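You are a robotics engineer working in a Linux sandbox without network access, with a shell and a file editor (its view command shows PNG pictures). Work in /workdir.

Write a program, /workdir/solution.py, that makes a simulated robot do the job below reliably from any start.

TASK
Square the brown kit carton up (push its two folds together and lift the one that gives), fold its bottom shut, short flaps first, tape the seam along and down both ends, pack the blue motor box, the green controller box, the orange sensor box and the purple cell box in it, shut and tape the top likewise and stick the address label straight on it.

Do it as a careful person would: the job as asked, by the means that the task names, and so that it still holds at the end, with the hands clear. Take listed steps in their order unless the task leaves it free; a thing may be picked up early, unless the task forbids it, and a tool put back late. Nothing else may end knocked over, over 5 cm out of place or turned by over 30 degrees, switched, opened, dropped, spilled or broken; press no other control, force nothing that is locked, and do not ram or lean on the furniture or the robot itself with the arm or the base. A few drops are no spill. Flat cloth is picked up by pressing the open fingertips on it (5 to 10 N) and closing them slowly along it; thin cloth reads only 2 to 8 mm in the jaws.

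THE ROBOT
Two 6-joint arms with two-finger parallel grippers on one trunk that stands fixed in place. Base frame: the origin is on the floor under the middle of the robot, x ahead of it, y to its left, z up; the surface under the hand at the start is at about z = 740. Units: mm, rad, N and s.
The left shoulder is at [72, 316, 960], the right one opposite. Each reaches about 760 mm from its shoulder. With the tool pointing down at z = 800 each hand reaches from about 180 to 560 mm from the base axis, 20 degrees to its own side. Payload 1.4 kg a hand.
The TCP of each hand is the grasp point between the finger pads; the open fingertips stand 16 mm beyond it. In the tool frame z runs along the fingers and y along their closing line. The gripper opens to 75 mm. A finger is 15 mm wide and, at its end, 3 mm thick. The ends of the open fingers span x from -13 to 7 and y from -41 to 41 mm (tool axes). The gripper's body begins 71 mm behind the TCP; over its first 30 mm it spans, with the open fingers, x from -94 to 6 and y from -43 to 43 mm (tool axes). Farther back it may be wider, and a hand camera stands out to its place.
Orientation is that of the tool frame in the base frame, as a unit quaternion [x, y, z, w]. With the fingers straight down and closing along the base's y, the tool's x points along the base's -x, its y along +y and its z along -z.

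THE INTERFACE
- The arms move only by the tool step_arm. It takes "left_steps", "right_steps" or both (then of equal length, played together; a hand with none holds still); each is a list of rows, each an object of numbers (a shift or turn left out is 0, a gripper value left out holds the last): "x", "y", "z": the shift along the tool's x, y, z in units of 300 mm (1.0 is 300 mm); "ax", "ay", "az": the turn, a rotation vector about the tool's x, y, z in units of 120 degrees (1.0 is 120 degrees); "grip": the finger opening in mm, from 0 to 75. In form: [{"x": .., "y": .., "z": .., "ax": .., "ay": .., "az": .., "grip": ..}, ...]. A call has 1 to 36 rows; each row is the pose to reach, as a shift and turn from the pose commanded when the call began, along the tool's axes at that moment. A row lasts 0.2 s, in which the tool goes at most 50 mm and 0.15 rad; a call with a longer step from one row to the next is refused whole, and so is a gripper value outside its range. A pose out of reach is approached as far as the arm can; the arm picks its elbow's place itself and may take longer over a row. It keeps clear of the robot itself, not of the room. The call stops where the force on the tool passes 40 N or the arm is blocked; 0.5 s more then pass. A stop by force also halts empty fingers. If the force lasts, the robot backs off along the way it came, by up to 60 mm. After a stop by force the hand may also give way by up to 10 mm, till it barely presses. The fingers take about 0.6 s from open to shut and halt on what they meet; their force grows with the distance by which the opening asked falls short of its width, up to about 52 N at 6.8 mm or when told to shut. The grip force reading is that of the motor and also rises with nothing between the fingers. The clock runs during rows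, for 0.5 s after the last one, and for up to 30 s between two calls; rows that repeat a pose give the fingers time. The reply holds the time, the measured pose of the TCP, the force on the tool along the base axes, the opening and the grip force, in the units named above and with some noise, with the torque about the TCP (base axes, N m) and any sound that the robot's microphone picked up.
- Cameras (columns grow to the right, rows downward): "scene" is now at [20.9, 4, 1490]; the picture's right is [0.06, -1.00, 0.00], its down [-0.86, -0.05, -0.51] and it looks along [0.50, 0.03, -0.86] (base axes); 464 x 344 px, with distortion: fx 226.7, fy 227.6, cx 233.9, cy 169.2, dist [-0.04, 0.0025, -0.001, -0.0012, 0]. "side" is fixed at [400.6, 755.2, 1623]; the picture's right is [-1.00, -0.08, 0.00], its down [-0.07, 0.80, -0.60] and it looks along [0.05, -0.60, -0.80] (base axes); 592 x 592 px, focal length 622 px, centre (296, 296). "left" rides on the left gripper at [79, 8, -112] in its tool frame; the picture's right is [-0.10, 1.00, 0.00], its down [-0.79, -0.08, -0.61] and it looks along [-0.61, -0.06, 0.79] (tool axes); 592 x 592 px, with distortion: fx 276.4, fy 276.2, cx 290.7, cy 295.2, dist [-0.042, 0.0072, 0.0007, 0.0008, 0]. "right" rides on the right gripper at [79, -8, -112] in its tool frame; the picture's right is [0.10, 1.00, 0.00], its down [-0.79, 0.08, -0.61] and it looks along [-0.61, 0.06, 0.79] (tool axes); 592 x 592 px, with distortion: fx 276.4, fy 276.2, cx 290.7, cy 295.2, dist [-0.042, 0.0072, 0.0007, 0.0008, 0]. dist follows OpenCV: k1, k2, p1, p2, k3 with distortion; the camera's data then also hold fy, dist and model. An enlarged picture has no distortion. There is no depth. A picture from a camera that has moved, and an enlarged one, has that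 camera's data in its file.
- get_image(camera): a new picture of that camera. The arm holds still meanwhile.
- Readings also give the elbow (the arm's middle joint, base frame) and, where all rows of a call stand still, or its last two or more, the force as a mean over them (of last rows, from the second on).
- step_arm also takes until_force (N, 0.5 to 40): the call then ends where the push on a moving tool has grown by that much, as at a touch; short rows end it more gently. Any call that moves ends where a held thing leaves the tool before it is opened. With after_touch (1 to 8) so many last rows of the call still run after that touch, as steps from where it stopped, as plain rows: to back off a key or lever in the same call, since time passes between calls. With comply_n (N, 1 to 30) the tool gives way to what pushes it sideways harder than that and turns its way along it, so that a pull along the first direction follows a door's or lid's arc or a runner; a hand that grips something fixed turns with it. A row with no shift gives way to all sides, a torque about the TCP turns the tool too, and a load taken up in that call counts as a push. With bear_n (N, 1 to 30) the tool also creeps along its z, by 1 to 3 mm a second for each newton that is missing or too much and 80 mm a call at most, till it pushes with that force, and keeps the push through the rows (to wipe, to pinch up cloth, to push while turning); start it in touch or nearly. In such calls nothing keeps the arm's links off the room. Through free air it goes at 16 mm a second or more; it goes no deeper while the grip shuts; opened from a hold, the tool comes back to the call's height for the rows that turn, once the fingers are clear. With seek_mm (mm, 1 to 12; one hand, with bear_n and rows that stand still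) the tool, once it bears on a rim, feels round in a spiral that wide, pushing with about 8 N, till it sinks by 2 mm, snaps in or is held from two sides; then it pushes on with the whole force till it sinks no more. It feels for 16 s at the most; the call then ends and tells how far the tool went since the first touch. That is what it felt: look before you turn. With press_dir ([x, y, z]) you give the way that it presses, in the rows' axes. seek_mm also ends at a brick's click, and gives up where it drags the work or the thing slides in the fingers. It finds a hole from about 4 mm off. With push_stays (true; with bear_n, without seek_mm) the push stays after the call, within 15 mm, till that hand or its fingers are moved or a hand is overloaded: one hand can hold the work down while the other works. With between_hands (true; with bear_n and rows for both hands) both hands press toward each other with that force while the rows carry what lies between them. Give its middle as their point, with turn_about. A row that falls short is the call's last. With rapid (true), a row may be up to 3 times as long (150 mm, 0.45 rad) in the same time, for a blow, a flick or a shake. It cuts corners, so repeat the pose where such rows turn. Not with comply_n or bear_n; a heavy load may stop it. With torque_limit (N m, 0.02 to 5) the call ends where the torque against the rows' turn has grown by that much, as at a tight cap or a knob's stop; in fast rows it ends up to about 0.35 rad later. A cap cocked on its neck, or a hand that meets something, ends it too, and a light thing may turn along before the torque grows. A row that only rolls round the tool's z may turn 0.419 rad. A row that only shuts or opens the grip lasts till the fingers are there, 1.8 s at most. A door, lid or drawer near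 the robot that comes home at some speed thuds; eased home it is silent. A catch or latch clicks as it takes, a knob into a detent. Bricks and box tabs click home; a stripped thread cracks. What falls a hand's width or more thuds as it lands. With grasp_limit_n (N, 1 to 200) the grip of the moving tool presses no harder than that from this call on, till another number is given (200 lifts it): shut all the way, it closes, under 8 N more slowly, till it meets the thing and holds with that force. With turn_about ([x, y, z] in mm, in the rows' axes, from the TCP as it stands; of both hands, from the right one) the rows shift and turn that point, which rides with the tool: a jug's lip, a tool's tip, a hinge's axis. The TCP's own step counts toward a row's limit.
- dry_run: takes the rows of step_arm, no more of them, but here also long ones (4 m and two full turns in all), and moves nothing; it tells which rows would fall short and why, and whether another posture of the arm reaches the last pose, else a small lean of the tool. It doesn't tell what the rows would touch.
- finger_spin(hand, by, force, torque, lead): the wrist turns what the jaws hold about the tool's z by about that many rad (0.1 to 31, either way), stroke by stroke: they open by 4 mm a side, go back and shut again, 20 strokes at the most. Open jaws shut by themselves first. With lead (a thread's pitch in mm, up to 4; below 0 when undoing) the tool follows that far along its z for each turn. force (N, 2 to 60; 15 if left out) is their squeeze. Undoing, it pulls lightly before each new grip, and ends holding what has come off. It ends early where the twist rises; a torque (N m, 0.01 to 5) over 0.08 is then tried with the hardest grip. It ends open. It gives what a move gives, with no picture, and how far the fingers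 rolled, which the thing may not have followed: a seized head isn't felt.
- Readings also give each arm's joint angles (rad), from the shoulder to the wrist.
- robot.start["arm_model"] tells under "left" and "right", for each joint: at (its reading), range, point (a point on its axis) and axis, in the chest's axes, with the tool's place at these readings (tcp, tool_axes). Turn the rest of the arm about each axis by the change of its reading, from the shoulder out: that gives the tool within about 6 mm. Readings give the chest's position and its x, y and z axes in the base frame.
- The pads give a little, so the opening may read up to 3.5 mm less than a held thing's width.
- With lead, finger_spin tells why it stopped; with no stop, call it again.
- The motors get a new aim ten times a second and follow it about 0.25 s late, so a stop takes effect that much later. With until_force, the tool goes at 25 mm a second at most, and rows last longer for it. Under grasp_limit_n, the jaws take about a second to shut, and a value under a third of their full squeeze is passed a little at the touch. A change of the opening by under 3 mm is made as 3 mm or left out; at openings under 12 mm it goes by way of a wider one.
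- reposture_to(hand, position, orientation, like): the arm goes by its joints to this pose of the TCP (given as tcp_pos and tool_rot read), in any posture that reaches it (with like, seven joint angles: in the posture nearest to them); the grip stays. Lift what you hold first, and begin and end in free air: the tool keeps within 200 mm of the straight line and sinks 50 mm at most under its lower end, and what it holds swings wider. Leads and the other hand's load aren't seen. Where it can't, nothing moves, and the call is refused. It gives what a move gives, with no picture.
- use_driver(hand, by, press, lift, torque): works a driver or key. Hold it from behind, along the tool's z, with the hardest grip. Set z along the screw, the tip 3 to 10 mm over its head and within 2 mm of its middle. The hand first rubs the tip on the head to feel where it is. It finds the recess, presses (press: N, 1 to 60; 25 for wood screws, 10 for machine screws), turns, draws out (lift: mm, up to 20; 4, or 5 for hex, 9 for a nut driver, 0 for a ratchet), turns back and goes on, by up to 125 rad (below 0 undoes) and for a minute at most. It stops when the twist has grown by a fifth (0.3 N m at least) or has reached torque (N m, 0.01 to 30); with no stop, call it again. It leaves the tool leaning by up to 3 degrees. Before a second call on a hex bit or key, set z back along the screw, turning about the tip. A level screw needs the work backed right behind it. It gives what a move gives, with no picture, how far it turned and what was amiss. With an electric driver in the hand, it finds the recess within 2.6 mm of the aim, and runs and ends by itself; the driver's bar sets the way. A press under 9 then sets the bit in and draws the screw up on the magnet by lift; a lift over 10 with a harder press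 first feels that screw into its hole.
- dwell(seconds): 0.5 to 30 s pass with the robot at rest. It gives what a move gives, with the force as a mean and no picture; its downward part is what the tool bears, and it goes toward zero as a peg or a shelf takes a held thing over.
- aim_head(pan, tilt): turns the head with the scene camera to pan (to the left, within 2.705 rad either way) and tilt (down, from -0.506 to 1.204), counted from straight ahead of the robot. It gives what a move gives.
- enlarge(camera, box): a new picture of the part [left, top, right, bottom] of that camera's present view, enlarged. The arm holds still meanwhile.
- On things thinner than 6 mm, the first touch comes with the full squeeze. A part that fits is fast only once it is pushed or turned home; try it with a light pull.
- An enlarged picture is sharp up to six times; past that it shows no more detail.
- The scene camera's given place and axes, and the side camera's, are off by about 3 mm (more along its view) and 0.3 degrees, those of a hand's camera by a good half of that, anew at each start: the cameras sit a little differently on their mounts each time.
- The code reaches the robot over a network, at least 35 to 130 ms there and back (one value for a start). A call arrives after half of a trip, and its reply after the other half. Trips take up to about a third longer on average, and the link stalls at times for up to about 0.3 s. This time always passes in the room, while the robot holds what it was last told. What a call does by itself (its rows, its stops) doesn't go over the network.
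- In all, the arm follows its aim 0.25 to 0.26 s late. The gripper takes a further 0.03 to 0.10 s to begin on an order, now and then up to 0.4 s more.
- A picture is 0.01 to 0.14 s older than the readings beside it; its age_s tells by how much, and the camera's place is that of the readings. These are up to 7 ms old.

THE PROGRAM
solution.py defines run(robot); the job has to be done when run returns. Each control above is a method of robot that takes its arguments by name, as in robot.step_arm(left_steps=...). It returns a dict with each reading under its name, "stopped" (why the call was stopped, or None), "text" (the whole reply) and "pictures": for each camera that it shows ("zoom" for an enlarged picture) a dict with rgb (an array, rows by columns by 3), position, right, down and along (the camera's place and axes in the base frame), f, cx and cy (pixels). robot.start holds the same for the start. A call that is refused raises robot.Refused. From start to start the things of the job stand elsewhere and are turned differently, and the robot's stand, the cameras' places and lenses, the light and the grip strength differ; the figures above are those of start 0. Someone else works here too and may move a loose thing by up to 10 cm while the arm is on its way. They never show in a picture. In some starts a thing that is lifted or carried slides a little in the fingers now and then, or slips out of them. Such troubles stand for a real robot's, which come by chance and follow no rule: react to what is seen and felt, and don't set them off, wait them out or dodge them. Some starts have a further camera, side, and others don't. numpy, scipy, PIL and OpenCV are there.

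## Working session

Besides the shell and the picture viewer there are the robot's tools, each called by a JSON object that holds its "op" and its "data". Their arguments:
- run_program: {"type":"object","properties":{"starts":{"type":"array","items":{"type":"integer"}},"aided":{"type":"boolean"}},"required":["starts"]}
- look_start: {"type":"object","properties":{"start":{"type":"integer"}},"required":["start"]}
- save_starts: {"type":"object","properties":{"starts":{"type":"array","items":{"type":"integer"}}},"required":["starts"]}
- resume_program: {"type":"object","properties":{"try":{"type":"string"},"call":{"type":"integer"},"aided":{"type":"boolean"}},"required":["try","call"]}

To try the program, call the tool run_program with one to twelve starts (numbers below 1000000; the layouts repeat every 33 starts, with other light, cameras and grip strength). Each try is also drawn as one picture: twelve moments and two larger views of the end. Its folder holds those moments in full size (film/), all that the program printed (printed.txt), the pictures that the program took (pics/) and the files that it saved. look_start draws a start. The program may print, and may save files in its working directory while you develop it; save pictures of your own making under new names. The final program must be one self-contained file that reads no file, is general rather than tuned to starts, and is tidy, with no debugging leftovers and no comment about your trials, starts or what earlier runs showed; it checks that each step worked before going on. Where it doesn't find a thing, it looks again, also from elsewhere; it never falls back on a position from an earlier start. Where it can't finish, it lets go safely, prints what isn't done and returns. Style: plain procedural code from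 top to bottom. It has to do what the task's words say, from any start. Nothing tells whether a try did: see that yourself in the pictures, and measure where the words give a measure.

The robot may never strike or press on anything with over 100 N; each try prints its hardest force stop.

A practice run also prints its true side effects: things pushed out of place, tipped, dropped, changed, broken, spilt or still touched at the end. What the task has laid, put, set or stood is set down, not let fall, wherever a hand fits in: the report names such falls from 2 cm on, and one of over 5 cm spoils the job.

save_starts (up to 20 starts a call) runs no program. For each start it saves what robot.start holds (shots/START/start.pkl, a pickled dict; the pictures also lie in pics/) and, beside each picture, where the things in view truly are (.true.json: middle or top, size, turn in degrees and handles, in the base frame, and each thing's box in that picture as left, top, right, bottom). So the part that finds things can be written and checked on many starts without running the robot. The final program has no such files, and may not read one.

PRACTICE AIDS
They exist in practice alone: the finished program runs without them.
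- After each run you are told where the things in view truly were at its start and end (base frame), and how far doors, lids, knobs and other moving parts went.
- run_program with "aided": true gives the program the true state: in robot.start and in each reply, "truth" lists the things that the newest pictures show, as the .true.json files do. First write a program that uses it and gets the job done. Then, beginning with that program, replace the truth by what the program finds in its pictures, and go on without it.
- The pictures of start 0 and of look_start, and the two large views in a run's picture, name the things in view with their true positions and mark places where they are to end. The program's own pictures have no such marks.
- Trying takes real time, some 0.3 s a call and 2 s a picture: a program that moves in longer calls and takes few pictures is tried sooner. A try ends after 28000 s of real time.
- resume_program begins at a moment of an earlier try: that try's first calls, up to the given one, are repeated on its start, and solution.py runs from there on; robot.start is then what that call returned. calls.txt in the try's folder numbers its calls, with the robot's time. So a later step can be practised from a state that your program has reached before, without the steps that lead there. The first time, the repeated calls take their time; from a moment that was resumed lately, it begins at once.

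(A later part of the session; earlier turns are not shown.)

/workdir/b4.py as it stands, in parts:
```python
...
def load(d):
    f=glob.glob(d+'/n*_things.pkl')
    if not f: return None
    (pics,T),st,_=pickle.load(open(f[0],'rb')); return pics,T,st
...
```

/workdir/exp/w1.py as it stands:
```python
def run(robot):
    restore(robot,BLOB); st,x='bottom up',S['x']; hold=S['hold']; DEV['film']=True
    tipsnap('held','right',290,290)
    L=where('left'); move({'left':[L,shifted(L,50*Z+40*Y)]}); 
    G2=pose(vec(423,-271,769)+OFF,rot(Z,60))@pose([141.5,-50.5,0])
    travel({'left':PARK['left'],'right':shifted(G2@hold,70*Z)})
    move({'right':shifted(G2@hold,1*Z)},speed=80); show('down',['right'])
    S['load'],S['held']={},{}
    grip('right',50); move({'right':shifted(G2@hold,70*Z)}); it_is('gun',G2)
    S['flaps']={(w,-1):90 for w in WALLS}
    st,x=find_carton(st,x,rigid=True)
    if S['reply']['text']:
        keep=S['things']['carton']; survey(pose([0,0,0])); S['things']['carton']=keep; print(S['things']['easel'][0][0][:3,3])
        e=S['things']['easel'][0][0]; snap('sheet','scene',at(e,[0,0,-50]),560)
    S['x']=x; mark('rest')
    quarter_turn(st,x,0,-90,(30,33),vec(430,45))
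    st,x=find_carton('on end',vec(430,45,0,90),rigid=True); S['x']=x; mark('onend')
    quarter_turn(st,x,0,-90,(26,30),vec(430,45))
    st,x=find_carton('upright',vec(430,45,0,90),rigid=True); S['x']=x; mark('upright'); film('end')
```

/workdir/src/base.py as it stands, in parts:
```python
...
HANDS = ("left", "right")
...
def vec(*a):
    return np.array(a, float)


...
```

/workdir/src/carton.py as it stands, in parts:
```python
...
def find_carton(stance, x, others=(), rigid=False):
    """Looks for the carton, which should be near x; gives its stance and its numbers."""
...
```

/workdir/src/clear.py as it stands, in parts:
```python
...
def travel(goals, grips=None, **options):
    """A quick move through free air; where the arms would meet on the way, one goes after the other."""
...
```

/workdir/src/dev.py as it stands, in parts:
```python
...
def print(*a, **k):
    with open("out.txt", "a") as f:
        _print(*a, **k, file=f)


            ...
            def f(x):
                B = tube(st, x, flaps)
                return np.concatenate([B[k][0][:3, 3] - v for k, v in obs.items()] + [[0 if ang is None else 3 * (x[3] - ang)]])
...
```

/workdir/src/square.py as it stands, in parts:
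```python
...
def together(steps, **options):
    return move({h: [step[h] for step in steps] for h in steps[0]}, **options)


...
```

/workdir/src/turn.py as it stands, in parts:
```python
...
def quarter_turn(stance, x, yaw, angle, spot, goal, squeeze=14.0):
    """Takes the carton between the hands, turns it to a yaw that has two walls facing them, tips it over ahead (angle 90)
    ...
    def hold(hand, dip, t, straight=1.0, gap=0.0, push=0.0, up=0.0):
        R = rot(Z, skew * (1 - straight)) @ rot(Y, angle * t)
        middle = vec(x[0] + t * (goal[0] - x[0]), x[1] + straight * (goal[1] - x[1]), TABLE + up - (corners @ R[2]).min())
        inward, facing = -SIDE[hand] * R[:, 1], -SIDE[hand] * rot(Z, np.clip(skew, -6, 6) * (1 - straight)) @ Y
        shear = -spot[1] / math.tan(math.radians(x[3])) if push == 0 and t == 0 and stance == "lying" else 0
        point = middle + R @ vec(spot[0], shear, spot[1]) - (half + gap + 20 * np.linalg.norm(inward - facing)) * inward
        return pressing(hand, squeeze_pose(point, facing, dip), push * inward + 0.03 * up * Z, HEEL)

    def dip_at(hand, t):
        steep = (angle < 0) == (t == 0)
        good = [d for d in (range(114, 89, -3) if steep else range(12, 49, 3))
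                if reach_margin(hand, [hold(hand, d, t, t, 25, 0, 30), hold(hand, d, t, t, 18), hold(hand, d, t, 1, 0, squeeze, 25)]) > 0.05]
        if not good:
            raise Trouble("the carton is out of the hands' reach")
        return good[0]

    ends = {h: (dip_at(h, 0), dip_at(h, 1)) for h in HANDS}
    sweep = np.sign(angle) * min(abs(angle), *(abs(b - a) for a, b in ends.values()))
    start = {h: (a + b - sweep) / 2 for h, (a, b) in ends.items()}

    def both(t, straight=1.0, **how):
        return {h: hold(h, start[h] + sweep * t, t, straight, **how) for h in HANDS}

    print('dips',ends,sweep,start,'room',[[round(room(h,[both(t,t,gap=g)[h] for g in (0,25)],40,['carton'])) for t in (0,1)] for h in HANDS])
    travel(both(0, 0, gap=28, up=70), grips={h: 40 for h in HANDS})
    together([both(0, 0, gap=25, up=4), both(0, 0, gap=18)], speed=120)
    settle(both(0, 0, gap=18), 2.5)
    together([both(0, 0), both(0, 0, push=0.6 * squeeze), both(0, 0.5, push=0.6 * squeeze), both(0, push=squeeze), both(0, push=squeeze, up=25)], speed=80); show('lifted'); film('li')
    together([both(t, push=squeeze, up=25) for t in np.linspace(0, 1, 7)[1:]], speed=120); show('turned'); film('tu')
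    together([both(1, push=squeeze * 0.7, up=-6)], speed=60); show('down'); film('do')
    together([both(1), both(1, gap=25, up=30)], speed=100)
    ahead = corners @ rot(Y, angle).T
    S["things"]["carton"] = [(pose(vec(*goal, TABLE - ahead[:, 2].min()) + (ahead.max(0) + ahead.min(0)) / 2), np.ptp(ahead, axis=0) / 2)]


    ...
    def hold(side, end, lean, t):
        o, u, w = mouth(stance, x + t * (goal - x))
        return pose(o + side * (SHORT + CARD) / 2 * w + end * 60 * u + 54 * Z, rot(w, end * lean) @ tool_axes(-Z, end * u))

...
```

```bash
cd /workdir && cat src/dev.py exp/common.py mk.py dry.py sheet.py; ls exp runs | head -150
```

```text
# ---------------------------------------------------------------- development only
import pickle, os, json, copy, time
np.set_printoptions(precision=1, suppress=True, linewidth=170)
_call = call
_print = print


def print(*a, **k):
    with open("out.txt", "a") as f:
        _print(*a, **k, file=f)


DEV = {"n": 0, "t0": time.time()}


def call(name, **args):
    r = _call(name, **args)
    DEV["n"] += 1
    DEV["truth"] = r.get("truth", DEV.get("truth"))
    with open("log.txt", "a") as f:
        a = {k: (len(v) if k.endswith("steps") else v) for k, v in args.items()}
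        keep = [l for l in r["text"].split("\n") if not l.startswith(("chest", "head", "left_elbow", "right_elbow"))]
        f.write(f"#{DEV['n']} {name} {a} real {time.time()-DEV['t0']:.1f} stopped={r.get('stopped')} | " + " | ".join(keep) + "\n")
    return r


_move = move


def move(*a, **k):
    out = _move(*a, **k)
    with open("rec.jsonl", "a") as f:
        r = S["reply"]
        f.write(json.dumps({"n": DEV["n"], "t": r["t"], "stop": out, "truth": r.get("truth"), **{h: {"aim": S["aim"][h].tolist(), "T": where(h).tolist(), "F": r[h + "_wrist_force"], "M": r[h + "_torque"], "w": width(h)} for h in HANDS}}) + "\n")
    return out


def mark(name):
    """Saves the program's state so that a try can be resumed here."""
    print(f"== mark {name} call {DEV['n']} t {S['reply']['t']}")
    st = {k: v for k, v in S.items() if k not in ("robot", "reply")}
    st["lens"] = {c: dict({k: v for k, v in p.items() if k not in ("brown", "light")}, rgb=np.zeros(p["rgb"].shape, np.uint8)) for c, p in st.get("lens", {}).items()}
    pickle.dump((DEV["n"], st), open(f"mark_{name}.pkl", "wb"))


def restore(robot, blob):
    import base64, zlib
    n, st = pickle.loads(zlib.decompress(base64.b64decode(blob)))
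    S.update(st)
    S.setdefault("places", {}); S.setdefault("load", {}); S.setdefault("held", {}); S.setdefault("things", {"table": [(pose([600, 0, TABLE - 50]), vec(450, 900, 50))]})
    S["robot"] = robot
    S["reply"] = robot.start
    DEV["n"] = n


def show(tag="", hands=HANDS):
    for h in hands:
        T, A = where(h), S["aim"][h]
        print(f"[{DEV['n']}] {tag} {h[0]} tip {at(T,TIP)} off {at(T,TIP)-at(A,TIP)} roff {np.degrees(rotvec(T[:3,:3]@A[:3,:3].T))} F {force(h)} w {width(h)} m {motor_joints(h,A)[1]:.2f}", (S["reply"]["stopped"] or "")[:70])


def snap(name, camera="side", centre=None, span=None):
    """Debug picture: the whole view, or an enlargement round a point (span in mm)."""
    from PIL import Image
    if centre is None:
        r = call("get_image", camera=camera)
        p = r["pictures"][camera]
    else:
        c = S.setdefault("devcams", {}).get(camera)
        if c is None or camera in HANDS:
            c = call("get_image", camera=camera)["pictures"][camera]
            c = S["devcams"][camera] = dict({k: v for k, v in c.items() if k != "rgb"}, shape=c["rgb"].shape)
        d = np.asarray(centre, float) - c["position"]
        z = d @ c["along"]
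        u, v, half = c["cx"] + c["f"] * (d @ c["right"]) / z, c["cy"] + c["f"] * (d @ c["down"]) / z, c["f"] * span / z / 2
        H, W = c["shape"][:2]
        hv = half * H / W
        r = call("enlarge", camera=camera, box=[int(max(0, u - half)), int(max(0, v - hv)), int(min(W, u + half)), int(min(H, v + hv))])
        p = r["pictures"]["zoom"]
    Image.fromarray(np.asarray(p["rgb"], np.uint8)).save(f"s{DEV['n']:04d}_{name}.png")
    return p


def truth(name=None):
    T = {t["name"].replace("brown kit ", ""): t for t in DEV.get("truth") or []}
    return T if name is None else T.get(name)


def tell(tag=""):
    T = truth()
    out = []
    for n, t in T.items():
        if "now" in t:
            if abs(t["now"]) > 0.95: out.append(f"{''.join(w[0] for w in n.split()[1:])}={t['now']:.1f}")
    c = T.get("carton")
    print(f"[{DEV['n']}] {tag} carton", c and (c["centre"], c["yaw"], c["tilt"]), " ".join(sorted(out)))


def note(name, thing):
    pickle.dump((thing, {k: v for k, v in S.items() if k != "robot"}, DEV.get("truth")), open(f"n{DEV['n']:04d}_{name}.pkl", "wb"))


def start_no():
    return int(os.getcwd().split("start")[-1].split("_")[0])


def true_carton():
    """(stance, numbers, flaps) from the truth of the panels in view."""
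    from scipy.optimize import least_squares
    T = truth(); obs = {}; flaps = dict(S.get("flaps", {})); ang = None
    for n, t in T.items():
        w = n.split()
        if n == "carton": obs["front"] = t["centre"]
        elif w[0] == "carton" and w[-1] == "wall": obs[w[1]] = t["centre"]; ang = t["now"] if w[1] != "back" else 180 - t["now"]
        elif w[0] == "carton" and w[-1] == "flap":
            k = (w[1], -1 if w[2] == "bottom" else 1); obs[k] = t["centre"]; flaps[k] = t["now"]
    if len(obs) < 3: return None
    c = np.mean(list(obs.values()), 0); best = None
    for st in STANCES:
        for yaw in (-90, 90):
            def f(x):
                B = tube(st, x, flaps)
                return np.concatenate([B[k][0][:3, 3] - v for k, v in obs.items()] + [[0 if ang is None else 3 * (x[3] - ang)]])
            r = least_squares(f, [c[0], c[1], yaw, ang or 90], max_nfev=12)
            if best is None or r.cost < best[0]: best = (r.cost, st, r.x, yaw)
    return best[1], best[2], flaps, math.sqrt(2 * best[0] / len(obs))


def report(stance, x, share):
    t = true_carton() if DEV.get("truth") else None
    print(f"[{DEV['n']}] SEEN {stance} {x} share {share:.2f}", f"TRUE {t[0]} {t[1]} rms {t[3]:.1f} err {x - t[1]}" if t else "")


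def report_thing(name, T):
    t = next((t for n, t in truth().items() if n.startswith({"gun": "red tape", "label": "address"}.get(name, name))), None)
    x = table_numbers(T @ pose([-141.5, 50.5, 0]) if name == "gun" else T)
    print(f"[{DEV['n']}] SEEN {name} {x}", t and (t["centre"], t["yaw"], t["tilt"]))


def film(name, centre=(430, 0, 860), span=560):
    if DEV.get("film"):
        snap(name, "side" if "side" in DEV.setdefault("cams", list(S["robot"].start["pictures"]) + ["side"] * (start_no() == 45)) else "scene", vec(*centre), span); tell(name)
def tipsnap(name,h,half=50,cy=262):
    from PIL import Image
    r=call('enlarge',camera=h,box=[290-half,cy-half,290+half,cy+half])
    Image.fromarray(np.asarray(r['pictures']['zoom']['rgb'],np.uint8)).save(f"s{DEV['n']:04d}_{name}{h[0]}.png")
def look_from(hand,eye,target,tiltdeg=25):
    best=None
    for roll in range(0,360,10):
        R=tool_axes(target-eye,rot(Z,roll)@X+0.3*Z*math.sin(math.radians(roll)))@rot(Y,tiltdeg); T=pose(eye-R@vec(79,0,-112),R)
        m=min(motor_joints(hand,T)[1],0.4); low=at(T,[[0,41,16],[0,-41,16],[-94,0,-90]])[:,2].min()
        sc=m+min(low-830,0)*0.01
        if best is None or sc>best[0]: best=(sc,T)
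    return best
def savepic(name,p):
    from PIL import Image
    Image.fromarray(np.asarray(p['rgb'],np.uint8)).save(f"s{DEV['n']:04d}_{name}.png"); pickle.dump(p,open(f"p{DEV['n']:04d}_{name}.pkl",'wb'))
OFF=vec(4.5,4.5,0)
def gun_truth():
    g=truth('red tape gun'); return pose(vec(*g['centre'])+OFF,rot(Z,g['yaw']))@pose([141.5,-50.5,0])
def grasp(b,x=-200,flip=False):
    b=math.radians(b); return pose([x,33.5,-4],tool_axes(vec(math.sin(b),0,-math.cos(b)),X if flip else -X))
def gun_at(p,s,psi):
    a=math.radians(psi); x=-(math.cos(a)*Z+math.sin(a)*s); z=np.cross(Z,s); return pose(p,np.column_stack([x,np.cross(z,x),z]))
def gunlines():
    def box(c,h):
        pts=CORNERS*h+c; return [pts[[i,j]] for i in range(8) for j in range(i) if np.abs(CORNERS[i]-CORNERS[j]).sum()==2]
    def cyl(c,r,h):
        a=np.linspace(0,2*np.pi,40); return [np.column_stack([c[0]+r*np.cos(a),c[1]+r*np.sin(a),np.full(40,z)]) for z in (-h,h)]
    return box(vec(-234.5,33.5,0),vec(64.5,10,16.5))+cyl((0,0),12,25)+cyl((-107,58.5),54.5,25)+[np.array([[-12,26,-25],[-12,26,25.]])]
def overlay(name,p,lines):
    im=cv2.resize(np.ascontiguousarray(p['rgb'],np.uint8),None,fx=1.5,fy=1.5,interpolation=cv2.INTER_CUBIC)
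    for l in lines: cv2.polylines(im,[np.int32((project(p,p['C'],l)*1.5+0.25)*8)],False,(0,255,0),1,cv2.LINE_AA,3)
    cv2.imwrite(f"s{DEV['n']:04d}_{name}.png",im[...,::-1]); pickle.dump(p,open(f"p{DEV['n']:04d}_{name}.pkl",'wb'))
def gunpic(name,G,cam='scene',pts=None):
    p=picture(cam,at(G,CORNERS*(175,85,30)+(-143,50,0)) if pts is None else pts); overlay(name,p,[at(G,l) for l in gunlines()]); return p
def grip(h,g,hold=0,**o): return move({},grips={h:g},hold=hold,**o)
def gun_now(): return where('right')@inv(S['g2'])
def gun_aim(G,F=0*Z): return pressing('right',G@S['g2'],F,inv(S['g2'])[:3,3])
def gshow(tag,o,s):
    G=gun_now(); A=S['aim']['right']@inv(S['g2']); B=np.column_stack([s,np.cross(Z,s),Z])
    psi=lambda G: math.degrees(math.atan2(-G[:3,0]@s,-G[2,0]))
    t=truth('red tape gun')
    print(f"[{DEV['n']}] {tag} roller {(G[:3,3]-o)@B} psi {psi(G):.1f} roll {math.degrees(math.asin(G[2,2])):.1f} aim-at {(A[:3,3]-G[:3,3])@B} F {force('right')@B} w {width('right')}",S['reply']['stopped'] or '',[l for l in S['reply']['text'].split('\n') if 'sound' in l or 'hear' in l])
def views(name,c,span=260,cams=('side','scene')):
    for cam in cams: snap(name+cam[:2],cam,c,span)
#!/usr/bin/env python3
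"""mk.py exp.py [try mark]: builds solution.py from src parts + an experiment; with a mark, embeds the saved state as BLOB."""
import sys, glob, base64, zlib, pickle, os
parts = [p for p in open('/workdir/src/ORDER').read().split()]
txt = ''.join(open('/workdir/src/' + p).read() for p in parts)
txt += open('/workdir/src/dev.py').read() + '\n' + open('/workdir/exp/common.py').read()
if len(sys.argv) > 2:
    d = glob.glob(f'/workdir/runs/{sys.argv[2]}*')[0]
    f = glob.glob(d + f'/**/mark_{sys.argv[3]}.pkl', recursive=True)[0]
    raw = open(f, 'rb').read()
    print('resume', os.path.basename(d), 'call', pickle.loads(raw)[0])
    txt += f'\nBLOB = {base64.b64encode(zlib.compress(raw))!r}\n'
else:
    txt += '\nBLOB = None\n'
txt += '\n' + open(sys.argv[1]).read()
compile(txt, 'solution.py', 'exec')
open('/workdir/solution.py', 'w').write(txt)
#!/usr/bin/env python3
"""dry.py: runs solution.py (with a BLOB) on an ideal robot; prints the least reach margin of each call."""
import runpy, numpy as np, os, sys, pickle, zlib, base64, math
from scipy.spatial.transform import Rotation
os.makedirs('/tmp/dry',exist_ok=True); os.chdir('/tmp/dry')
for f in os.listdir('.'): os.remove(f)
g={'__name__':'sol'}; exec(compile(open('/workdir/solution.py').read(),'solution.py','exec'),g)
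n,st=pickle.loads(zlib.decompress(base64.b64decode(g['BLOB'])))
class R:
    class Refused(Exception): pass
    def __init__(s): s.T={h:st['sent'][h].copy() for h in g['HANDS']}; s.w={h:75. for h in s.T}; s.t=0; s.start=s.reply(); s.n=0
    def reply(s):
        r={'t':s.t,'stopped':None,'text':'','pictures':{}}
        for h,T in s.T.items(): r.update({h+'_tcp_pos':T[:3,3].tolist(),h+'_tool_rot':Rotation.from_matrix(T[:3,:3]).as_quat().tolist(),h+'_wrist_force':[0,0,0],h+'_torque':[0,0,0],h+'_width':s.w[h],h+'_finger_force':0})
        return r
    def step_arm(s,**k):
        out=[]
        for h in s.T:
            rows=k.get(h+'_steps')
            if not rows: continue
            P=[s.T[h]@g['pose'](np.array([r['x'],r['y'],r['z']])*300,g['spin'](np.array([r['ax'],r['ay'],r['az']])*math.radians(120))) for r in rows]
            gaps=[g['gap'](a,b) for a,b in zip([s.T[h]]+P,P)]; f=3 if k.get('rapid') else 1
            assert max(d for d,a in gaps)<=50*f and max(a for d,a in gaps)<=0.15*f,('too long',h,max(d for d,a in gaps),max(a for d,a in gaps))
            q,m=min((g['joints_for'](h,T) for T in P),key=lambda c:c[1]); s.T[h]=P[-1]; s.w[h]=rows[-1].get('grip',s.w[h]); nr=len(rows)
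            if m<0.06 or '-v' in sys.argv: out.append(f"{h[0]} m {m:.2f} q {np.degrees(q).round()}")
        s.t+=0.2*nr+0.5
        if out: print(g['DEV']['n']+1,*out)
        return s.reply()
    def __getattr__(s,name): return lambda **k: s.reply()
for name in ('film','survey','find_easel','snap','tipsnap','views','tell','show','gshow','gunpic','mark','note','settle'): g[name]=lambda *a,**k: None
g['find_carton']=lambda stance,x,*a,**k:(stance,np.array(x,float))
g['print']=print; g['picture']=lambda *a,**k: None; g['gun_truth']=lambda: g['pose']([428,-266,769],g['rot']([0,0,1],60))@g['pose']([141.5,-50.5,0]); g['truth']=lambda *a: {}
r=R()
try: g['run'](r); print('dry ok, t %.0f'%r.t)
except g['Trouble'] as e:
    import traceback; print('TROUBLE',e,[ (f.name,f.line[:70]) for f in traceback.extract_tb(e.__traceback__)[1:3]])
#!/usr/bin/env python3
"""sheet.py run [pattern] [cols] [size] [from] [to]: contact sheet of the snaps of a run -> v/a.png"""
import sys, glob, os
from PIL import Image, ImageDraw
d = glob.glob(f'/workdir/runs/{sys.argv[1]}*')[0]
pat = sys.argv[2] if len(sys.argv) > 2 else '*'
cols = int(sys.argv[3]) if len(sys.argv) > 3 else 4
size = int(sys.argv[4]) if len(sys.argv) > 4 else 400
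fs = sorted(set(f for p in pat.split(',') for f in glob.glob(d + f'/**/s[0-9][0-9][0-9][0-9]_{p}.png', recursive=True)))
if len(sys.argv) > 5: fs = fs[int(sys.argv[5]):int(sys.argv[6])]
ims = [Image.open(f).convert('RGB') for f in fs]
h = max(int(size * i.height / i.width) for i in ims)
cols = min(cols, len(ims))
W = Image.new('RGB', (cols * size, h * ((len(ims) + cols - 1) // cols)))
for k, (f, im) in enumerate(zip(fs, ims)):
    im = im.resize((size, int(size * im.height / im.width)), Image.LANCZOS)
    D = ImageDraw.Draw(im); t = os.path.basename(f)[1:-4]; D.rectangle([0, 0, 6 * len(t) + 4, 12], fill='black'); D.text((2, 0), t, fill='yellow')
    W.paste(im, (size * (k % cols), h * (k // cols)))
W.save('/workdir/v/a.png'); print(len(ims), W.size)
exp:
c1.py
c2.py
common.py
common_old.py
e1.py
e2.py
e2b.py
e3.py
e4.py
e5.py
e6.py
e7.py
e8.py
e9.py
f1.py
fl1.py
fl2.py
g1.py
g2.py
g3.py
g4.py
h1.py
p1.py
q1.py
q2.py
q3.py
q4.py
r1.py
r2.py
r3.py
r4.py
r5.py
r6.py
t1.py
t2.py
t3.py
t4.py
t5.py
t6.py
turn_dbg.py
u1.py
u2.py
u3.py
u4.py
v1.py
w1.py

runs:
003_start0
004_start0
005_start0
006_start12
007_start12
008_start111
008_start12
008_start45
008_start78
009_start12
009_start45
010_start45
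011_start45
012_start45
013_start45
014_start34
014_start45
014_start70
015_start34
015_start45
016_start45
017_start45
018_start45
019_start45
020_start45
021_start45
022_start45
023_start45
024_start45
025_start45
026_start45
027_start45
028_start45
029_start45
030_start45
031_start45
032_start45
033_start45
034_start45
035_start45
036_start45
037_start45
038_start34
038_start46
038_start51
038_start53
038_start65
038_start78
039_start45
040_start45
041_start45
042_start45
043_start45
044_start45
045_start45
046_start45
047_start45
048_start45
049_start45
050_start45
051_start45
052_start45
053_start45
054_start45
055_start45
056_start45
057_start45
058_start45
059_start45
060_start45
061_start45
062_start45
063_start45
064_start45
065_start45
066_start45
067_start45
068_start45
069_start45
070_start45
071_start45
072_start45
073_start101
073_start102
073_start104
073_start108
073_start109
073_start110
073_start117
073_start121
073_start125
073_start126
073_start127
073_start131
```

View /workdir/start0/pics/000_side.png

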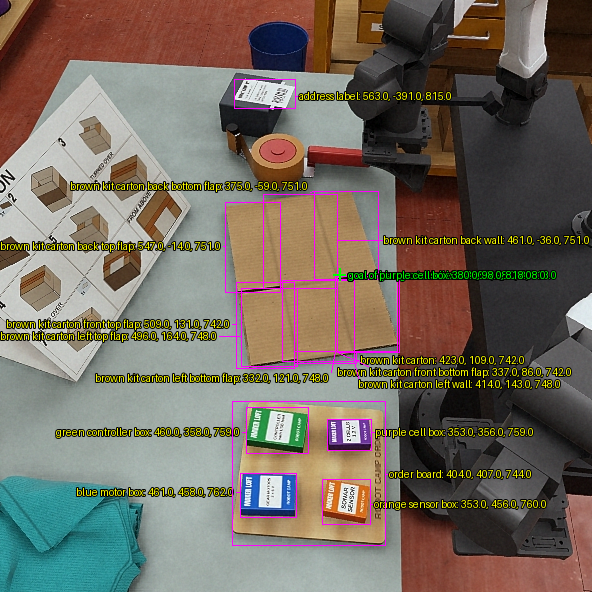

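```bash
cd /workdir && cat runs/072*/out.txt | tail -40; cat exp/t5.py exp/u3.py exp/g2.py exp/u4.py | head -120
```

```text
[182] [-139.5  -62.     3.     0.     0. ] at [-138.6    1.3  -62.6] lean 2 roll 0 trim [0. 0. 0.] F [-5.7 -1.6 -3.7] L [62.7 26.  -0.1] [-3.3  0.  23.4] apart 173 []
[183] [-125.5  -62.     3.     6.     0. ] at [-120.5    0.1  -61.7] lean 2 roll -0 trim [ 0.  -0.2 -0. ] F [-10.6  -1.4  -2.3] L [63.2 24.5 -1.4] [-0.1 -0.8 22.8] apart 158 []
[184] [-125.5  -18.     3.     6.     0.8] at [-119.6    2.   -24.8] lean 1 roll 1 trim [ 0.  -0.2 -0. ] F [-4.   1.5 -6.2] L [63.2 24.5 -1.4] [ 1.2  0.5 23.9] apart 162 ['heard: rip']
[185] [-99.5  20.   10.    0.8   0. ] at [-85.3  -1.4  19.7] lean 8 roll -0 trim [0.  0.  0.7] F [-1.   0.3 -4.3] L [63.6 26.3 -0.4] [-2.5  1.2 23.3] apart 114 ['heard: rip']
[186] [-99.5  20.   10.    0.8   0. ] at [-94.7   0.2  18.8] lean 9 roll -0 trim [-0.6  0.2  0.5] F [ 0.7  0.8 -4.7] L [63.6 26.3 -0.4] [-2.2  0.5 23.4] apart 121 []
[187] [-99.5  12.   10.    0.8  -8. ] at [-91.1   3.6  11.1] lean 8 roll 0 trim [-0.8  0.3  0. ] F [4.  2.  0.4] L [63.7 26.2 -0.5] [-2.4  0.9 23.6] apart 119 ['heard: rip']
[188] [-30.   12.   10.    0.8  -8. ] at [-41.3   0.2  10.9] lean 11 roll -0 trim [-1.1 -0.   0. ] F [0.4 1.1 1.6] L [63.8 26.2 -0.5] [-2.6  0.1 24.6] apart 64 ['heard: rip']
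[189] [-30.   12.   10.    0.8  -8. ] at [-40.4   0.9  10.8] lean 11 roll 0 trim [-0.6 -0.2  0. ] F [-1.5 -0.4  3.5] L [63.8 26.1 -0.6] [-3.3  0.3 23.4] apart 64 []
[190] [-30.   12.   10.    0.8  -8. ] at [-28.9  -2.   11.1] lean 10 roll -0 trim [-0.1 -0.5  0. ] F [-2.2  0.1  4.1] L [63.8 26.1 -0.6] [-3.1  0.3 24.1] apart 55 []
[191]  carton ([394.0, -60.0, 866.0], -19.0, 90) bbf=90.5 bw=92.5 fbf=90.8 lbf=106.8 ltf=1.2 lw=87.5 rbf=99.2 rw=87.5
== mark mid call 191 t 251.6
[193] [-30.   12.   10.    0.8  -8. ] at [-27.7  -1.4  11.1] lean 9 roll -0 trim [-0.2 -0.3  0. ] F [-1.3 -1.   4.2] L [  5.9 -39.7  -2.9] [ 0.2  0.2 25.6] apart 21 []
[194]  carton ([394.0, -60.0, 866.0], -19.0, 90) bbf=90.5 btf=1.7 bw=92.5 fbf=90.8 lbf=106.8 lw=87.5 rbf=99.2 rw=87.5
[195] [93.5 12.  30.   0.8 -7. ] at [96.6 -3.9 11.2] lean 29 roll -1 trim [-0.2 -0.3  0. ] F [-1.3 -1.5  4.5] L [  5.9 -40.1  -2.9] [-0.6  0.5 24.5] apart 34 ['heard: rip, rip, rip']
[196]  carton ([394.0, -60.0, 866.0], -19.0, 90) bbf=90.6 btf=1.7 bw=92.5 fbf=90.8 lbf=106.7 ltf=1.2 lw=87.5 rbf=99.2 rw=87.5
== mark end call 196 t 262.6
[197] [139.5 -22.   47.    0.   -0.5] at [137.3   1.8 -21.5] lean 47 roll 0 trim [-0.4 -0.   0. ] F [-0.7 -0.9 -2. ] L [  6.1 -39.5  -2.4] [-1.6  0.1 23.6] apart 89 []
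[198]  carton ([394.0, -60.0, 866.0], -19.0, 90) bbf=90.6 btf=1.7 bw=92.5 fbf=90.7 lbf=106.0 ltf=1.2 lw=87.5 rbf=99.2 rw=87.5
[199] [125.5 -22.   47.   -6.    0. ] at [128.5  -4.5 -17.5] lean 47 roll -1 trim [ 0.  -0.3 -0.2] F [ 5.9  0.2 -5.1] L [  7.5 -38.   -1.9] [-3.9  0.2 24.8] apart 78 ['heard: rip']
[200]  carton ([394.0, -60.0, 866.0], -19.0, 90) bbf=90.6 btf=1.5 bw=92.5 fbf=90.7 lbf=105.7 ltf=1.2 lw=87.5 rbf=99.2 rw=87.5
[201] [125.5 -60.   47.   -6.   -0.8] at [128.8  -5.2 -55.8] lean 47 roll -1 trim [ 0.  -0.3 -0.2] F [ 5.2 -1.8 -5. ] L [  7.5 -38.1  -2. ] [-2.5  0.2 23.5] apart 79 ['heard: rip']
[202]  carton ([394.0, -60.0, 866.0], -19.0, 90) bbf=90.6 btf=1.5 bw=92.5 fbf=90.7 lbf=105.3 ltf=1.2 lw=87.5 rbf=99.2 rw=87.5
== mark down call 202 t 270.6
[203] [133.5 -60.   25.   -4.   -0.8] at [136.9 -11.3 -51.6] lean 25 roll -2 trim [ 0.   0.  -0.3] F [ 6.7  2.1 -4.4] L [  7.8 -38.2  -2.3] [-1.8  0.4 22.9] apart 54 ['heard: snap']
[204]  carton ([394.0, -60.0, 866.0], -19.0, 90) bbf=90.6 btf=1.5 bw=92.5 fbf=90.7 lbf=105.0 ltf=1.2 lw=87.5 rbf=99.2 rw=87.5
[205] [170.5  40.   20.    0.    0. ] at [169.9  -2.5  40.7] lean 20 roll -1 trim [0. 0. 0.] F [ 0.9  4.5 -8.6] L [  8.2 -38.6  -2.7] [ 0.3 -0.8 23.5] apart 75 []
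[206]  carton ([394.0, -60.0, 866.0], -19.0, 90) bbf=90.6 btf=1.5 bw=92.5 fbf=90.7 lbf=104.6 ltf=1.2 lw=87.5 rbf=99.2 rw=87.5
== mark taped call 206 t 275.4
[211]  carton ([394.0, -60.0, 866.0], -19.0, 90) bbf=90.6 bw=92.5 fbf=90.7 lbf=104.3 lw=87.5 rbf=99.2 rw=87.5
exec_steer=None
def run(robot):
    restore(robot,BLOB); e=S['e']; s=S['s']; w=np.cross(s,Z); f=e+227*s
    def G(d,h,psi): return gun_at(f+d*s+h*Z,s,psi)
    def go1(n,*a):
        move({'right':[gun_aim(g) for g in a]},speed=60,turn=0.5); gshow(n,f,s); snap(n,'side',f,300); tell()
    move({'right':gun_aim(G(60,12,0))},speed=60); go1('up',G(75,40,0)); snap('up','scene',f,300)
    go1('back',G(60,12,-20))
    go1('back2',G(60,0,-30))
    go1('back3',G(60,-15,-35))
    go1('away',G(70,50,-20)); snap('up','scene',f,300)
def run(robot):
    restore(robot,BLOB); st,x='bottom up',S['x']; S['flaps']={(w,-1):90 for w in WALLS}; carton_is(st,x)
    DEV['film']=True
    G2=pose(vec(423,-271,769)+OFF,rot(Z,60))@pose([141.5,-50.5,0]); S['things']['gun']=gun_blocks(G2)
    T=G2@GUN_HOLD
    travel({'right':shifted(T,70*Z)},grips={'right':50})
    move({'right':T},speed=100); settle({'right':T}); show('at',['right'])
    grip('right',0,grasp_limit_n=200); show('shut',['right'])
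    hold=inv(G2)@where('right'); S['hold']=hold; del S['things']['gun']
    holding('right',inv(hold),GUN_BALLS,4.4,(-112,42,-3))
    move({'right':shifted(T,90*Z)},speed=100); show('lifted',['right'])
    mark('gun')
    tape_seam(*mouth(st,x),hold)
    mark('taped')
def run(robot):
    restore(robot,BLOB)
    travel(PARK,grips={'right':50})
    G=pose([622,-341.5,769]); gunpic('home',G)
    g1=grasp(0,-190); T=G@g1
    travel({'right':shifted(T,60*Z)}); move({'right':T},speed=100); settle({'right':T}); show('at',['right'])
    grip('right',0); show('shut',['right'])
    g1=inv(G)@where('right')
    centre=at(G,[-141.5,50.5,0])
    G2=pose(centre+vec(-40,60,0),rot(Z,62))@pose([107,-58.5,0])
    move({'right':shifted(G@g1,35*Z)},speed=100); show('lifted',['right']); gunpic('lifted',where('right')@inv(g1)); print(truth('red tape gun'))
    move({'right':[shifted(G2@g1,35*Z)]},speed=150); show('turned',['right'])
    move({'right':[shifted(G2@g1,2*Z)]},speed=60); show('down',['right'])
    G2=on_table(table_numbers(where('right')@inv(g1)))@pose([0,0,29])
    grip('right',50); move({'right':shifted(S['aim']['right'],60*Z)})
    g2=grasp(15,-200,True); T=G2@g2
    print(np.degrees(motor_joints('right',T)[0]))
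    travel({'right':shifted(T,60*Z)}); gunpic('rest',G2); print(truth('red tape gun'))
    gunpic('resth',G2,'right')
    mark('rest')
    move({'right':T},speed=100); settle({'right':T}); show('at',['right'])
    grip('right',0); show('shut',['right'])
    g2=inv(G2)@where('right'); S['g2']=g2; S['G2']=G2
    move({'right':shifted(T,100*Z)},speed=100); show('lifted',['right'])
    s=rot(Z,110)@X
    travel({'right':gun_at(vec(450,-80,940),s,10)@g2},hold=3); show('up',['right'])
    gunpic('up',where('right')@inv(g2)); print(truth('red tape gun')); snap('side')
    mark('held')
def run(robot):
    restore(robot,BLOB); st,x='bottom up',S['x']; hold=S['hold']
    DEV['film']=True
    tape_seam(*mouth(st,x),hold)
    mark('taped')
    move({'left':[where('left'),shifted(where('left'),60*Z+60*Y)]}); travel({'left':PARK['left']})
    travel({'right':shifted(where('right'),-250*Y+60*X)})
    o=mouth(st,x)[0]; views('res',o,340); tell()
```

```bash
cd /workdir && python3 - <<'E'
s=open('src/turn.py').read()
s=s.replace("[hold(hand, d, t, t, 25, 0, 30), hold(hand, d, t, t, 18)","[hold(hand, d, t, t, 40, 0, 15), hold(hand, d, t, t, 18)")
s=s.replace("travel(both(0, 0, gap=28, up=70), grips={h: 40 for h in HANDS})\n    together([both(0, 0, gap=25, up=4), both(0, 0, gap=18)], speed=120)","travel(both(0, 0, gap=40, up=15), grips={h: 40 for h in HANDS})\n    together([both(0, 0, gap=18)], speed=120)")
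s=s.replace("both(1, gap=25, up=30)], speed=100)","both(1, gap=40, up=15)], speed=100)")
open('src/turn.py','w').write(s)
E
./mk.py exp/w1.py 072 taped && ./dry.py
```

```text
resume 072_start45 call 206
dips {'left': (93, 24), 'right': (114, 21)} -69 {'left': np.float64(93.0), 'right': np.float64(102.0)} room [[80, 105], [23, 48]]
218 l m 0.05 q [ 11.  27. 162. -85.  29. -85.]
dips {'left': (105, 33), 'right': (114, 33)} -72 {'left': np.float64(105.0), 'right': np.float64(109.5)} room [[65, 40], [8, -24]]
TROUBLE the left hand can't reach [383. 118. 819.] with joints [ 10.  44. 156. -88.  26. -84.] [('run', 'quarter_turn(st,x,0,-90,(26,30),vec(430,45))'), ('quarter_turn', "together([both(1, push=squeeze * 0.7, up=-6)], speed=60); show('down')")]
```

```bash
cd /workdir && cat lib.py && python3 - <<'E'
import pickle
A=pickle.load(open('v/all.pkl','rb'))
for n,t in A[12].items(): print(n,t)
for k,L in A.items():
    g=L['red tape gun']; f=L['address label']; b=L['order board']; c=L['brown kit carton']
    bx=[L[n]['centre'] for n in L if n.endswith(' box') and 'goal' not in n]
    print(k,'carton',c['centre'][:2],c['yaw'],'gun',g['centre'][:2],g['yaw'],'label',f['centre'][:2],f['yaw'],'board',b['centre'][:2],b['yaw'],'minboxy',min(p[1] for p in bx))
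E
```

```text
import glob,pickle,os,sys,json
from PIL import Image
for p in open('/workdir/src/ORDER').read().split(): exec(compile(open('/workdir/src/'+p).read(),p,'exec'))
np.set_printoptions(precision=1, suppress=True, linewidth=170)
def grid(ims,cols,size,out='/workdir/v/a.png'):
    ims=[cv2.resize(np.ascontiguousarray(i),(size,int(size*i.shape[0]/i.shape[1])),interpolation=cv2.INTER_AREA) for i in ims]
    h=max(i.shape[0] for i in ims); W=np.zeros((h*((len(ims)+cols-1)//cols),size*cols,3),np.uint8)
    for k,i in enumerate(ims): W[h*(k//cols):h*(k//cols)+i.shape[0],size*(k%cols):size*(k%cols+1)]=i
    Image.fromarray(W).save(out)
def tr(start,name):
    for t in start['truth']:
        if t['name'].replace('brown kit ','')==name: return t
brown kit carton {'name': 'brown kit carton', 'centre': [479.0, 34.0, 742.0], 'size': [220.0, 101.0, 4.0], 'yaw': -90.0, 'tilt': 0, 'foot_top_z': [740.0, 743.0], 'box': [12, 314, 119, 354]}
blue motor box {'name': 'blue motor box', 'centre': [431.0, 501.0, 762.0], 'size': [50.0, 75.0, 28.0], 'yaw': -42.0, 'tilt': 0, 'foot_top_z': [748.0, 776.0], 'box': [269, 301, 329, 354]}
brown kit carton inside {'name': 'brown kit carton inside', 'top': [435.0, 34.0, 818.0], 'size': [208.0, 138.0], 'yaw': -90.0}
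green controller box {'name': 'green controller box', 'centre': [499.0, 429.0, 759.0], 'size': [54.0, 85.0, 22.0], 'yaw': -49.0, 'tilt': 0, 'foot_top_z': [748.0, 770.0], 'box': [227, 331, 287, 379]}
orange sensor box {'name': 'orange sensor box', 'centre': [354.0, 425.0, 760.0], 'size': [45.0, 60.0, 24.0], 'yaw': -51.0, 'tilt': 0, 'foot_top_z': [748.0, 772.0], 'box': [220, 260, 270, 313]}
purple cell box {'name': 'purple cell box', 'centre': [424.0, 353.0, 759.0], 'size': [40.0, 62.0, 22.0], 'yaw': -40.0, 'tilt': 0, 'foot_top_z': [748.0, 770.0], 'box': [222, 316, 229, 333]}
address label {'name': 'address label', 'centre': [529.0, -450.0, 815.0], 'size': [76.0, 114.0, 0.0], 'yaw': -90.0, 'tilt': 0, 'foot_top_z': [814.0, 816.0]}
red tape gun {'name': 'red tape gun', 'centre': [476.0, -295.0, 769.0], 'size': [307.0, 125.0, 58.0], 'yaw': 0.0, 'tilt': 0, 'foot_top_z': [740.0, 798.0], 'handles': [[382.0, -312.0, 769.0]]}
order board {'name': 'order board', 'centre': [425.0, 425.0, 744.0], 'size': [200.0, 210.0, 8.0], 'yaw': -45.0, 'tilt': 0, 'foot_top_z': [740.0, 748.0], 'box': [166, 234, 343, 360]}
label feeder {'name': 'label feeder', 'centre': [555.0, -450.0, 777.0], 'size': [120.0, 118.0, 75.0], 'yaw': -90.0, 'tilt': 0, 'foot_top_z': [740.0, 815.0]}
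brown kit carton right bottom flap {'name': 'brown kit carton right bottom flap', 'centre': [394.0, -151.0, 744.0], 'handles': [[364.0, -127.0, 744.0]], 'moves': 'turns', 'axis': [0.0, 1.0, -0.03], 'pivot': [432.0, -151.0, 744.0], 'now': -0.0, 'shut_open': [90.0, 0.0]}
brown kit carton back bottom flap {'name': 'brown kit carton back bottom flap', 'centre': [390.0, -116.0, 751.0], 'handles': [[361.0, -151.0, 751.0]], 'moves': 'turns', 'axis': [0.0, -1.0, 0.0], 'pivot': [428.0, -116.0, 751.0], 'now': 0.0, 'shut_open': [90.0, 0.0], 'box': [-15, 283, 14, 317]}
brown kit carton right wall {'name': 'brown kit carton right wall', 'centre': [479.0, -151.0, 744.0], 'moves': 'turns', 'axis': [-1.0, 0.0, 0.0], 'pivot': [479.0, -76.0, 743.0], 'now': 2.0, 'shut_open': [90.0, 0.0]}
brown kit carton back wall {'name': 'brown kit carton back wall', 'centre': [479.0, -116.0, 751.0], 'moves': 'turns', 'axis': [-1.0, 0.0, 0.0], 'pivot': [479.0, -226.0, 749.0], 'now': 178.0, 'shut_open': [90.0, 0.0], 'box': [-15, 316, 48, 355]}
brown kit carton back top flap {'name': 'brown kit carton back top flap', 'centre': [568.0, -116.0, 751.0], 'handles': [[598.0, -116.0, 751.0]], 'moves': 'turns', 'axis': [0.0, 1.0, 0.0], 'pivot': [530.0, -116.0, 751.0], 'now': 0.0, 'shut_open': [90.0, 0.0], 'box': [-15, 352, 67, 378]}Traceback (most recent call last):
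  File "<stdin>", line 5, in <module>
KeyError: 'red tape gun'
```

```bash
cd /workdir && python3 - <<'E'
import pickle
A=pickle.load(open('v/all.pkl','rb'))
def s(L,n):
    t=L.get(n); return '-' if t is None else '%4d %4d %4d'%(*t['centre'][:2],t['yaw'])
for k,L in A.items():
    bx=[L[n]['centre'] for n in L if n.endswith(' box') and 'goal' not in n]
    print('%2d'%k,'C',s(L,'brown kit carton'),'| G',s(L,'red tape gun'),'| L',s(L,'address label'),'| B',s(L,'order board'),len(bx),min([p[1] for p in bx],default=0))
E
ls shots | head -50 | tr '\n' ' '; ls pics | head
```

```text
 0 C  423  109  -75 | G - | L  563 -391 -100 | B  404  407  -89 4 356.0
 1 C - | G  480 -248   -2 | L  529 -417  -76 | B  434  344  158 4 272.0
 2 C  495   36  -98 | G  475 -296   -1 | L  497 -458  -84 | B - 4 223.0
 3 C  384   60  -76 | G  405 -287   -5 | L  411 -463  -71 | B  382  446 -175 4 387.0
 4 C  506   72  -85 | G - | L  581 -391  -87 | B - 4 278.0
 5 C  395  -30  -92 | G - | L  440 -536  -88 | B  307  283   79 4 224.0
 6 C  445   82  -88 | G  417 -239   -3 | L  492 -395 -111 | B - 4 267.0
 7 C  472   32  -97 | G  458 -295   -2 | L  482 -470  -71 | B  438  421 -172 4 360.0
 8 C  411   68  -81 | G - | L  513 -403  -87 | B  437  372 -154 4 300.0
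 9 C  464  -26  -92 | G - | L  476 -513  -82 | B - 4 160.0
10 C  335   61 -103 | G - | L  460 -459  -88 | B  307  324   90 4 274.0
11 C  468   58 -101 | G - | L  618 -387  -93 | B  470  394   54 4 324.0
12 C  479   34  -90 | G  476 -295    0 | L  529 -450  -90 | B  425  425  -45 4 353.0
13 C  379  -16  -90 | G  376 -345    0 | L  429 -500  -90 | B  364  321 -112 4 254.0
14 C  416    8  -70 | G - | L  514 -506  -95 | B - 4 293.0
15 C  427   20  -64 | G - | L  502 -494  -88 | B - 4 229.0
16 C  478  100  -96 | G - | L  589 -398 -107 | B  466  377   30 4 308.0
17 C  366   82  -86 | G - | L  443 -389 -102 | B  405  355 -142 4 281.0
18 C  487  -46  -69 | G - | L  522 -543 -102 | B  500  276   31 4 208.0
19 C  529   34  -90 | G  516 -289   -3 | L  598 -442 -109 | B - 4 220.0
20 C  313  -15  -66 | G - | L  466 -490  -93 | B  343  273    6 4 218.0
21 C  391    0  -95 | G  437 -341   -1 | L  428 -495  -88 | B  336  340 -174 4 280.0
22 C  489  158  -87 | G - | L  581 -411  -81 | B - 4 353.0
23 C  397  -29  -89 | G - | L  515 -541  -90 | B - 4 215.0
24 C  530  134  -87 | G  533 -240   -3 | L  581 -399 -102 | B  480  396   20 4 332.0
25 C  423   50  -84 | G  431 -292   -2 | L  501 -439  -94 | B  399  387  -24 4 319.0
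26 C  408  129  -77 | G - | L  443 -456  -96 | B  388  447 -143 4 373.0
27 C  317   89  -95 | G - | L  358 -395 -103 | B  314  341   82 4 284.0
28 C  467  -42 -108 | G  482 -410    2 | L  531 -556  -94 | B  430  323  -27 4 254.0
29 C  476   46  -80 | G  553 -290    5 | L  540 -463  -76 | B  448  433   86 4 380.0
30 C  429   34  -90 | G - | L  479 -450  -90 | B  364  361  -69 4 296.0
31 C  479   84  -90 | G  476 -245    0 | L  529 -400  -90 | B - 4 269.0
32 C  369   97  -94 | G  362 -226   -7 | L  364 -448  -97 | B  324  388   82 4 331.0
0 1 10 11 12 13 14 15 16 17 18 19 2 20 21 22 23 24 25 26 27 28 29 3 30 31 32 4 5 6 7 8 9 
```

```bash
cd /workdir && python3 - <<'E'
s=open('src/turn.py').read()
s=s.replace("[hold(hand, d, t, t, 40, 0, 15), hold(hand, d, t, t, 18)","[hold(hand, d, t, t, 40, 0, 15), hold(hand, d, t, t, 0, squeeze, -6)")
s=s.replace("    sweep = np.sign(angle) * min(abs(angle), *(abs(b - a) for a, b in ends.values()))\n    start = {h: (a + b - sweep) / 2 for h, (a, b) in ends.items()}",
"    sweep = np.sign(angle) * min(abs(angle), *(abs(b - a) for a, b in ends.values()))\n    start = {h: (a + b - sweep) / 2 for h, (a, b) in ends.items()}")
open('src/turn.py','w').write(s)
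s=open('exp/w1.py').read()
s=s.replace("quarter_turn(st,x,0,-90,(26,30),vec(430,45))","quarter_turn(st,x,0,-90,(28,10),vec(440,65))").replace("find_carton('upright',vec(430,45,0,90)","find_carton('upright',vec(440,65,0,90)")
open('exp/w1.py','w').write(s)
E
./mk.py exp/w1.py 072 taped && ./dry.py
```

```text
resume 072_start45 call 206
dips {'left': (93, 27), 'right': (114, 24)} -66 {'left': np.float64(93.0), 'right': np.float64(102.0)} room [[80, 107], [23, 43]]
dips {'left': (108, 30), 'right': (114, 30)} -78 {'left': np.float64(108.0), 'right': np.float64(111.0)} room [[46, 45], [-11, -16]]
dry ok, t 39
```

```bash
cd /workdir && sed -i 's/(28,10),vec(440,65)/(28,28),vec(450,70)/; s/vec(440,65,0,90)/vec(450,70,0,90)/; s/vec(430,45)/vec(430,60)/; s/vec(430,45,0,90)/vec(430,60,0,90)/' exp/w1.py && ./mk.py exp/w1.py 072 taped && ./dry.py
```

```text
resume 072_start45 call 206
dips {'left': (93, 24), 'right': (114, 24)} -69 {'left': np.float64(93.0), 'right': np.float64(103.5)} room [[80, 105], [24, 46]]
TROUBLE the carton is out of the hands' reach [('run', 'quarter_turn(st,x,0,-90,(28,28),vec(450,70))'), ('quarter_turn', 'ends = {h: (dip_at(h, 0), dip_at(h, 1)) for h in HANDS}')]
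```

{"op": "resume_program", "data": {"try": "072_start45", "call": 206, "aided": true}}

```text
start 45: the program crashed; ended at 326 s after 44 calls; force stops 0; side effects: none; picture: runs/074_start45/film.png
truly, at the start (base frame, mm): brown kit carton middle [479.0, 34.0, 742.0], turned -90.0 degrees; blue motor box middle [431.0, 501.0, 762.0], turned -42.0 degrees; brown kit carton inside top [435.0, 34.0, 818.0], turned -90.0 degrees; green controller box middle [499.0, 429.0, 759.0], turned -49.0 degrees; orange sensor box middle [354.0, 425.0, 760.0], turned -51.0 degrees; purple cell box middle [424.0, 353.0, 759.0], turned -40.0 degrees; address label middle [529.0, -450.0, 815.0], turned -90.0 degrees; red tape gun middle [476.0, -295.0, 769.0], turned 0.0 degrees; label feeder middle [555.0, -450.0, 777.0], turned -90.0 degrees; brown kit carton right bottom flap middle [394.0, -151.0, 744.0], turned to -0.0 degrees (shut 90.0, open 0.0); order board middle [425.0, 425.0, 744.0], turned -45.0 degrees; brown kit carton back bottom flap middle [390.0, -116.0, 751.0], turned to 0.0 degrees (shut 90.0, open 0.0); brown kit carton right wall middle [479.0, -151.0, 744.0], turned to 2.0 degrees (shut 90.0, open 0.0); brown kit carton back wall middle [479.0, -116.0, 751.0], turned to 178.0 degrees (shut 90.0, open 0.0); brown kit carton back top flap middle [568.0, -116.0, 751.0], turned to 0.0 degrees (shut 90.0, open 0.0)
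truly, at the end (base frame, mm): brown kit carton middle [427.0, -17.0, 854.0], turned 87.0 degrees; blue motor box middle [431.0, 501.0, 762.0], turned -42.0 degrees; brown kit carton inside top [387.0, 62.0, 850.0], turned 87.0 degrees; green controller box middle [499.0, 429.0, 759.0], turned -49.0 degrees; orange sensor box middle [354.0, 425.0, 760.0], turned -51.0 degrees; purple cell box middle [424.0, 353.0, 759.0], turned -40.0 degrees; address label middle [529.0, -450.0, 815.0], turned -90.0 degrees; order board middle [425.0, 425.0, 744.0], turned -45.0 degrees; red tape gun middle [426.0, -271.0, 769.0], turned 61.0 degrees; label feeder middle [555.0, -450.0, 777.0], turned -90.0 degrees
truly, parts that move: brown kit carton right bottom flap turns from 90 (shut) to 0 (open) degrees: -0 at the start, -0 to 99.2 on the way, 98.8 at the end; brown kit carton back bottom flap turns from 90 (shut) to 0 (open) degrees: 0 at the start, 0 to 90.6 on the way, 90.5 at the end; brown kit carton right wall turns from 90 (shut) to 0 (open) degrees: 2 at the start, 2 to 87.5 on the way, 87.5 at the end; brown kit carton back wall turns from 90 (shut) to 0 (open) degrees: 178 at the start, 92.5 to 178 on the way, 92.5 at the end; brown kit carton back top flap turns from 90 (shut) to 0 (open) degrees: 0 at the start, 0 to 1.8 on the way, 1 at the end; brown kit carton left bottom flap turns from 90 (shut) to 0 (open) degrees: 106.1 at the start, 102.9 to 106.8 on the way, 102.9 at the end; brown kit carton front bottom flap turns from 90 (shut) to 0 (open) degrees: 90.7 at the start, 90.6 to 90.8 on the way, 90.6 at the end; brown kit carton left wall turns from 90 (shut) to 0 (open) degrees: 87.5 at the start, 87.5 to 87.5 on the way, 87.5 at the end
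Traceback (most recent call last):
  File "solution.py", line 1498, in run
    quarter_turn(st,x,0,-90,(28,28),vec(450,70))
    ~~~~~~~~~~~~^^^^^^^^^^^^^^^^^^^^^^^^^^^^^^^^
  File "solution.py", line 1082, in quarter_turn
    ends = {h: (dip_at(h, 0), dip_at(h, 1)) for h in HANDS}
                ~~~~~~^^^^^^
  File "solution.py", line 1079, in dip_at
    raise Trouble("the carton is out of the hands' reach")
<run_path>.Trouble: the carton is out of the hands' reach
```

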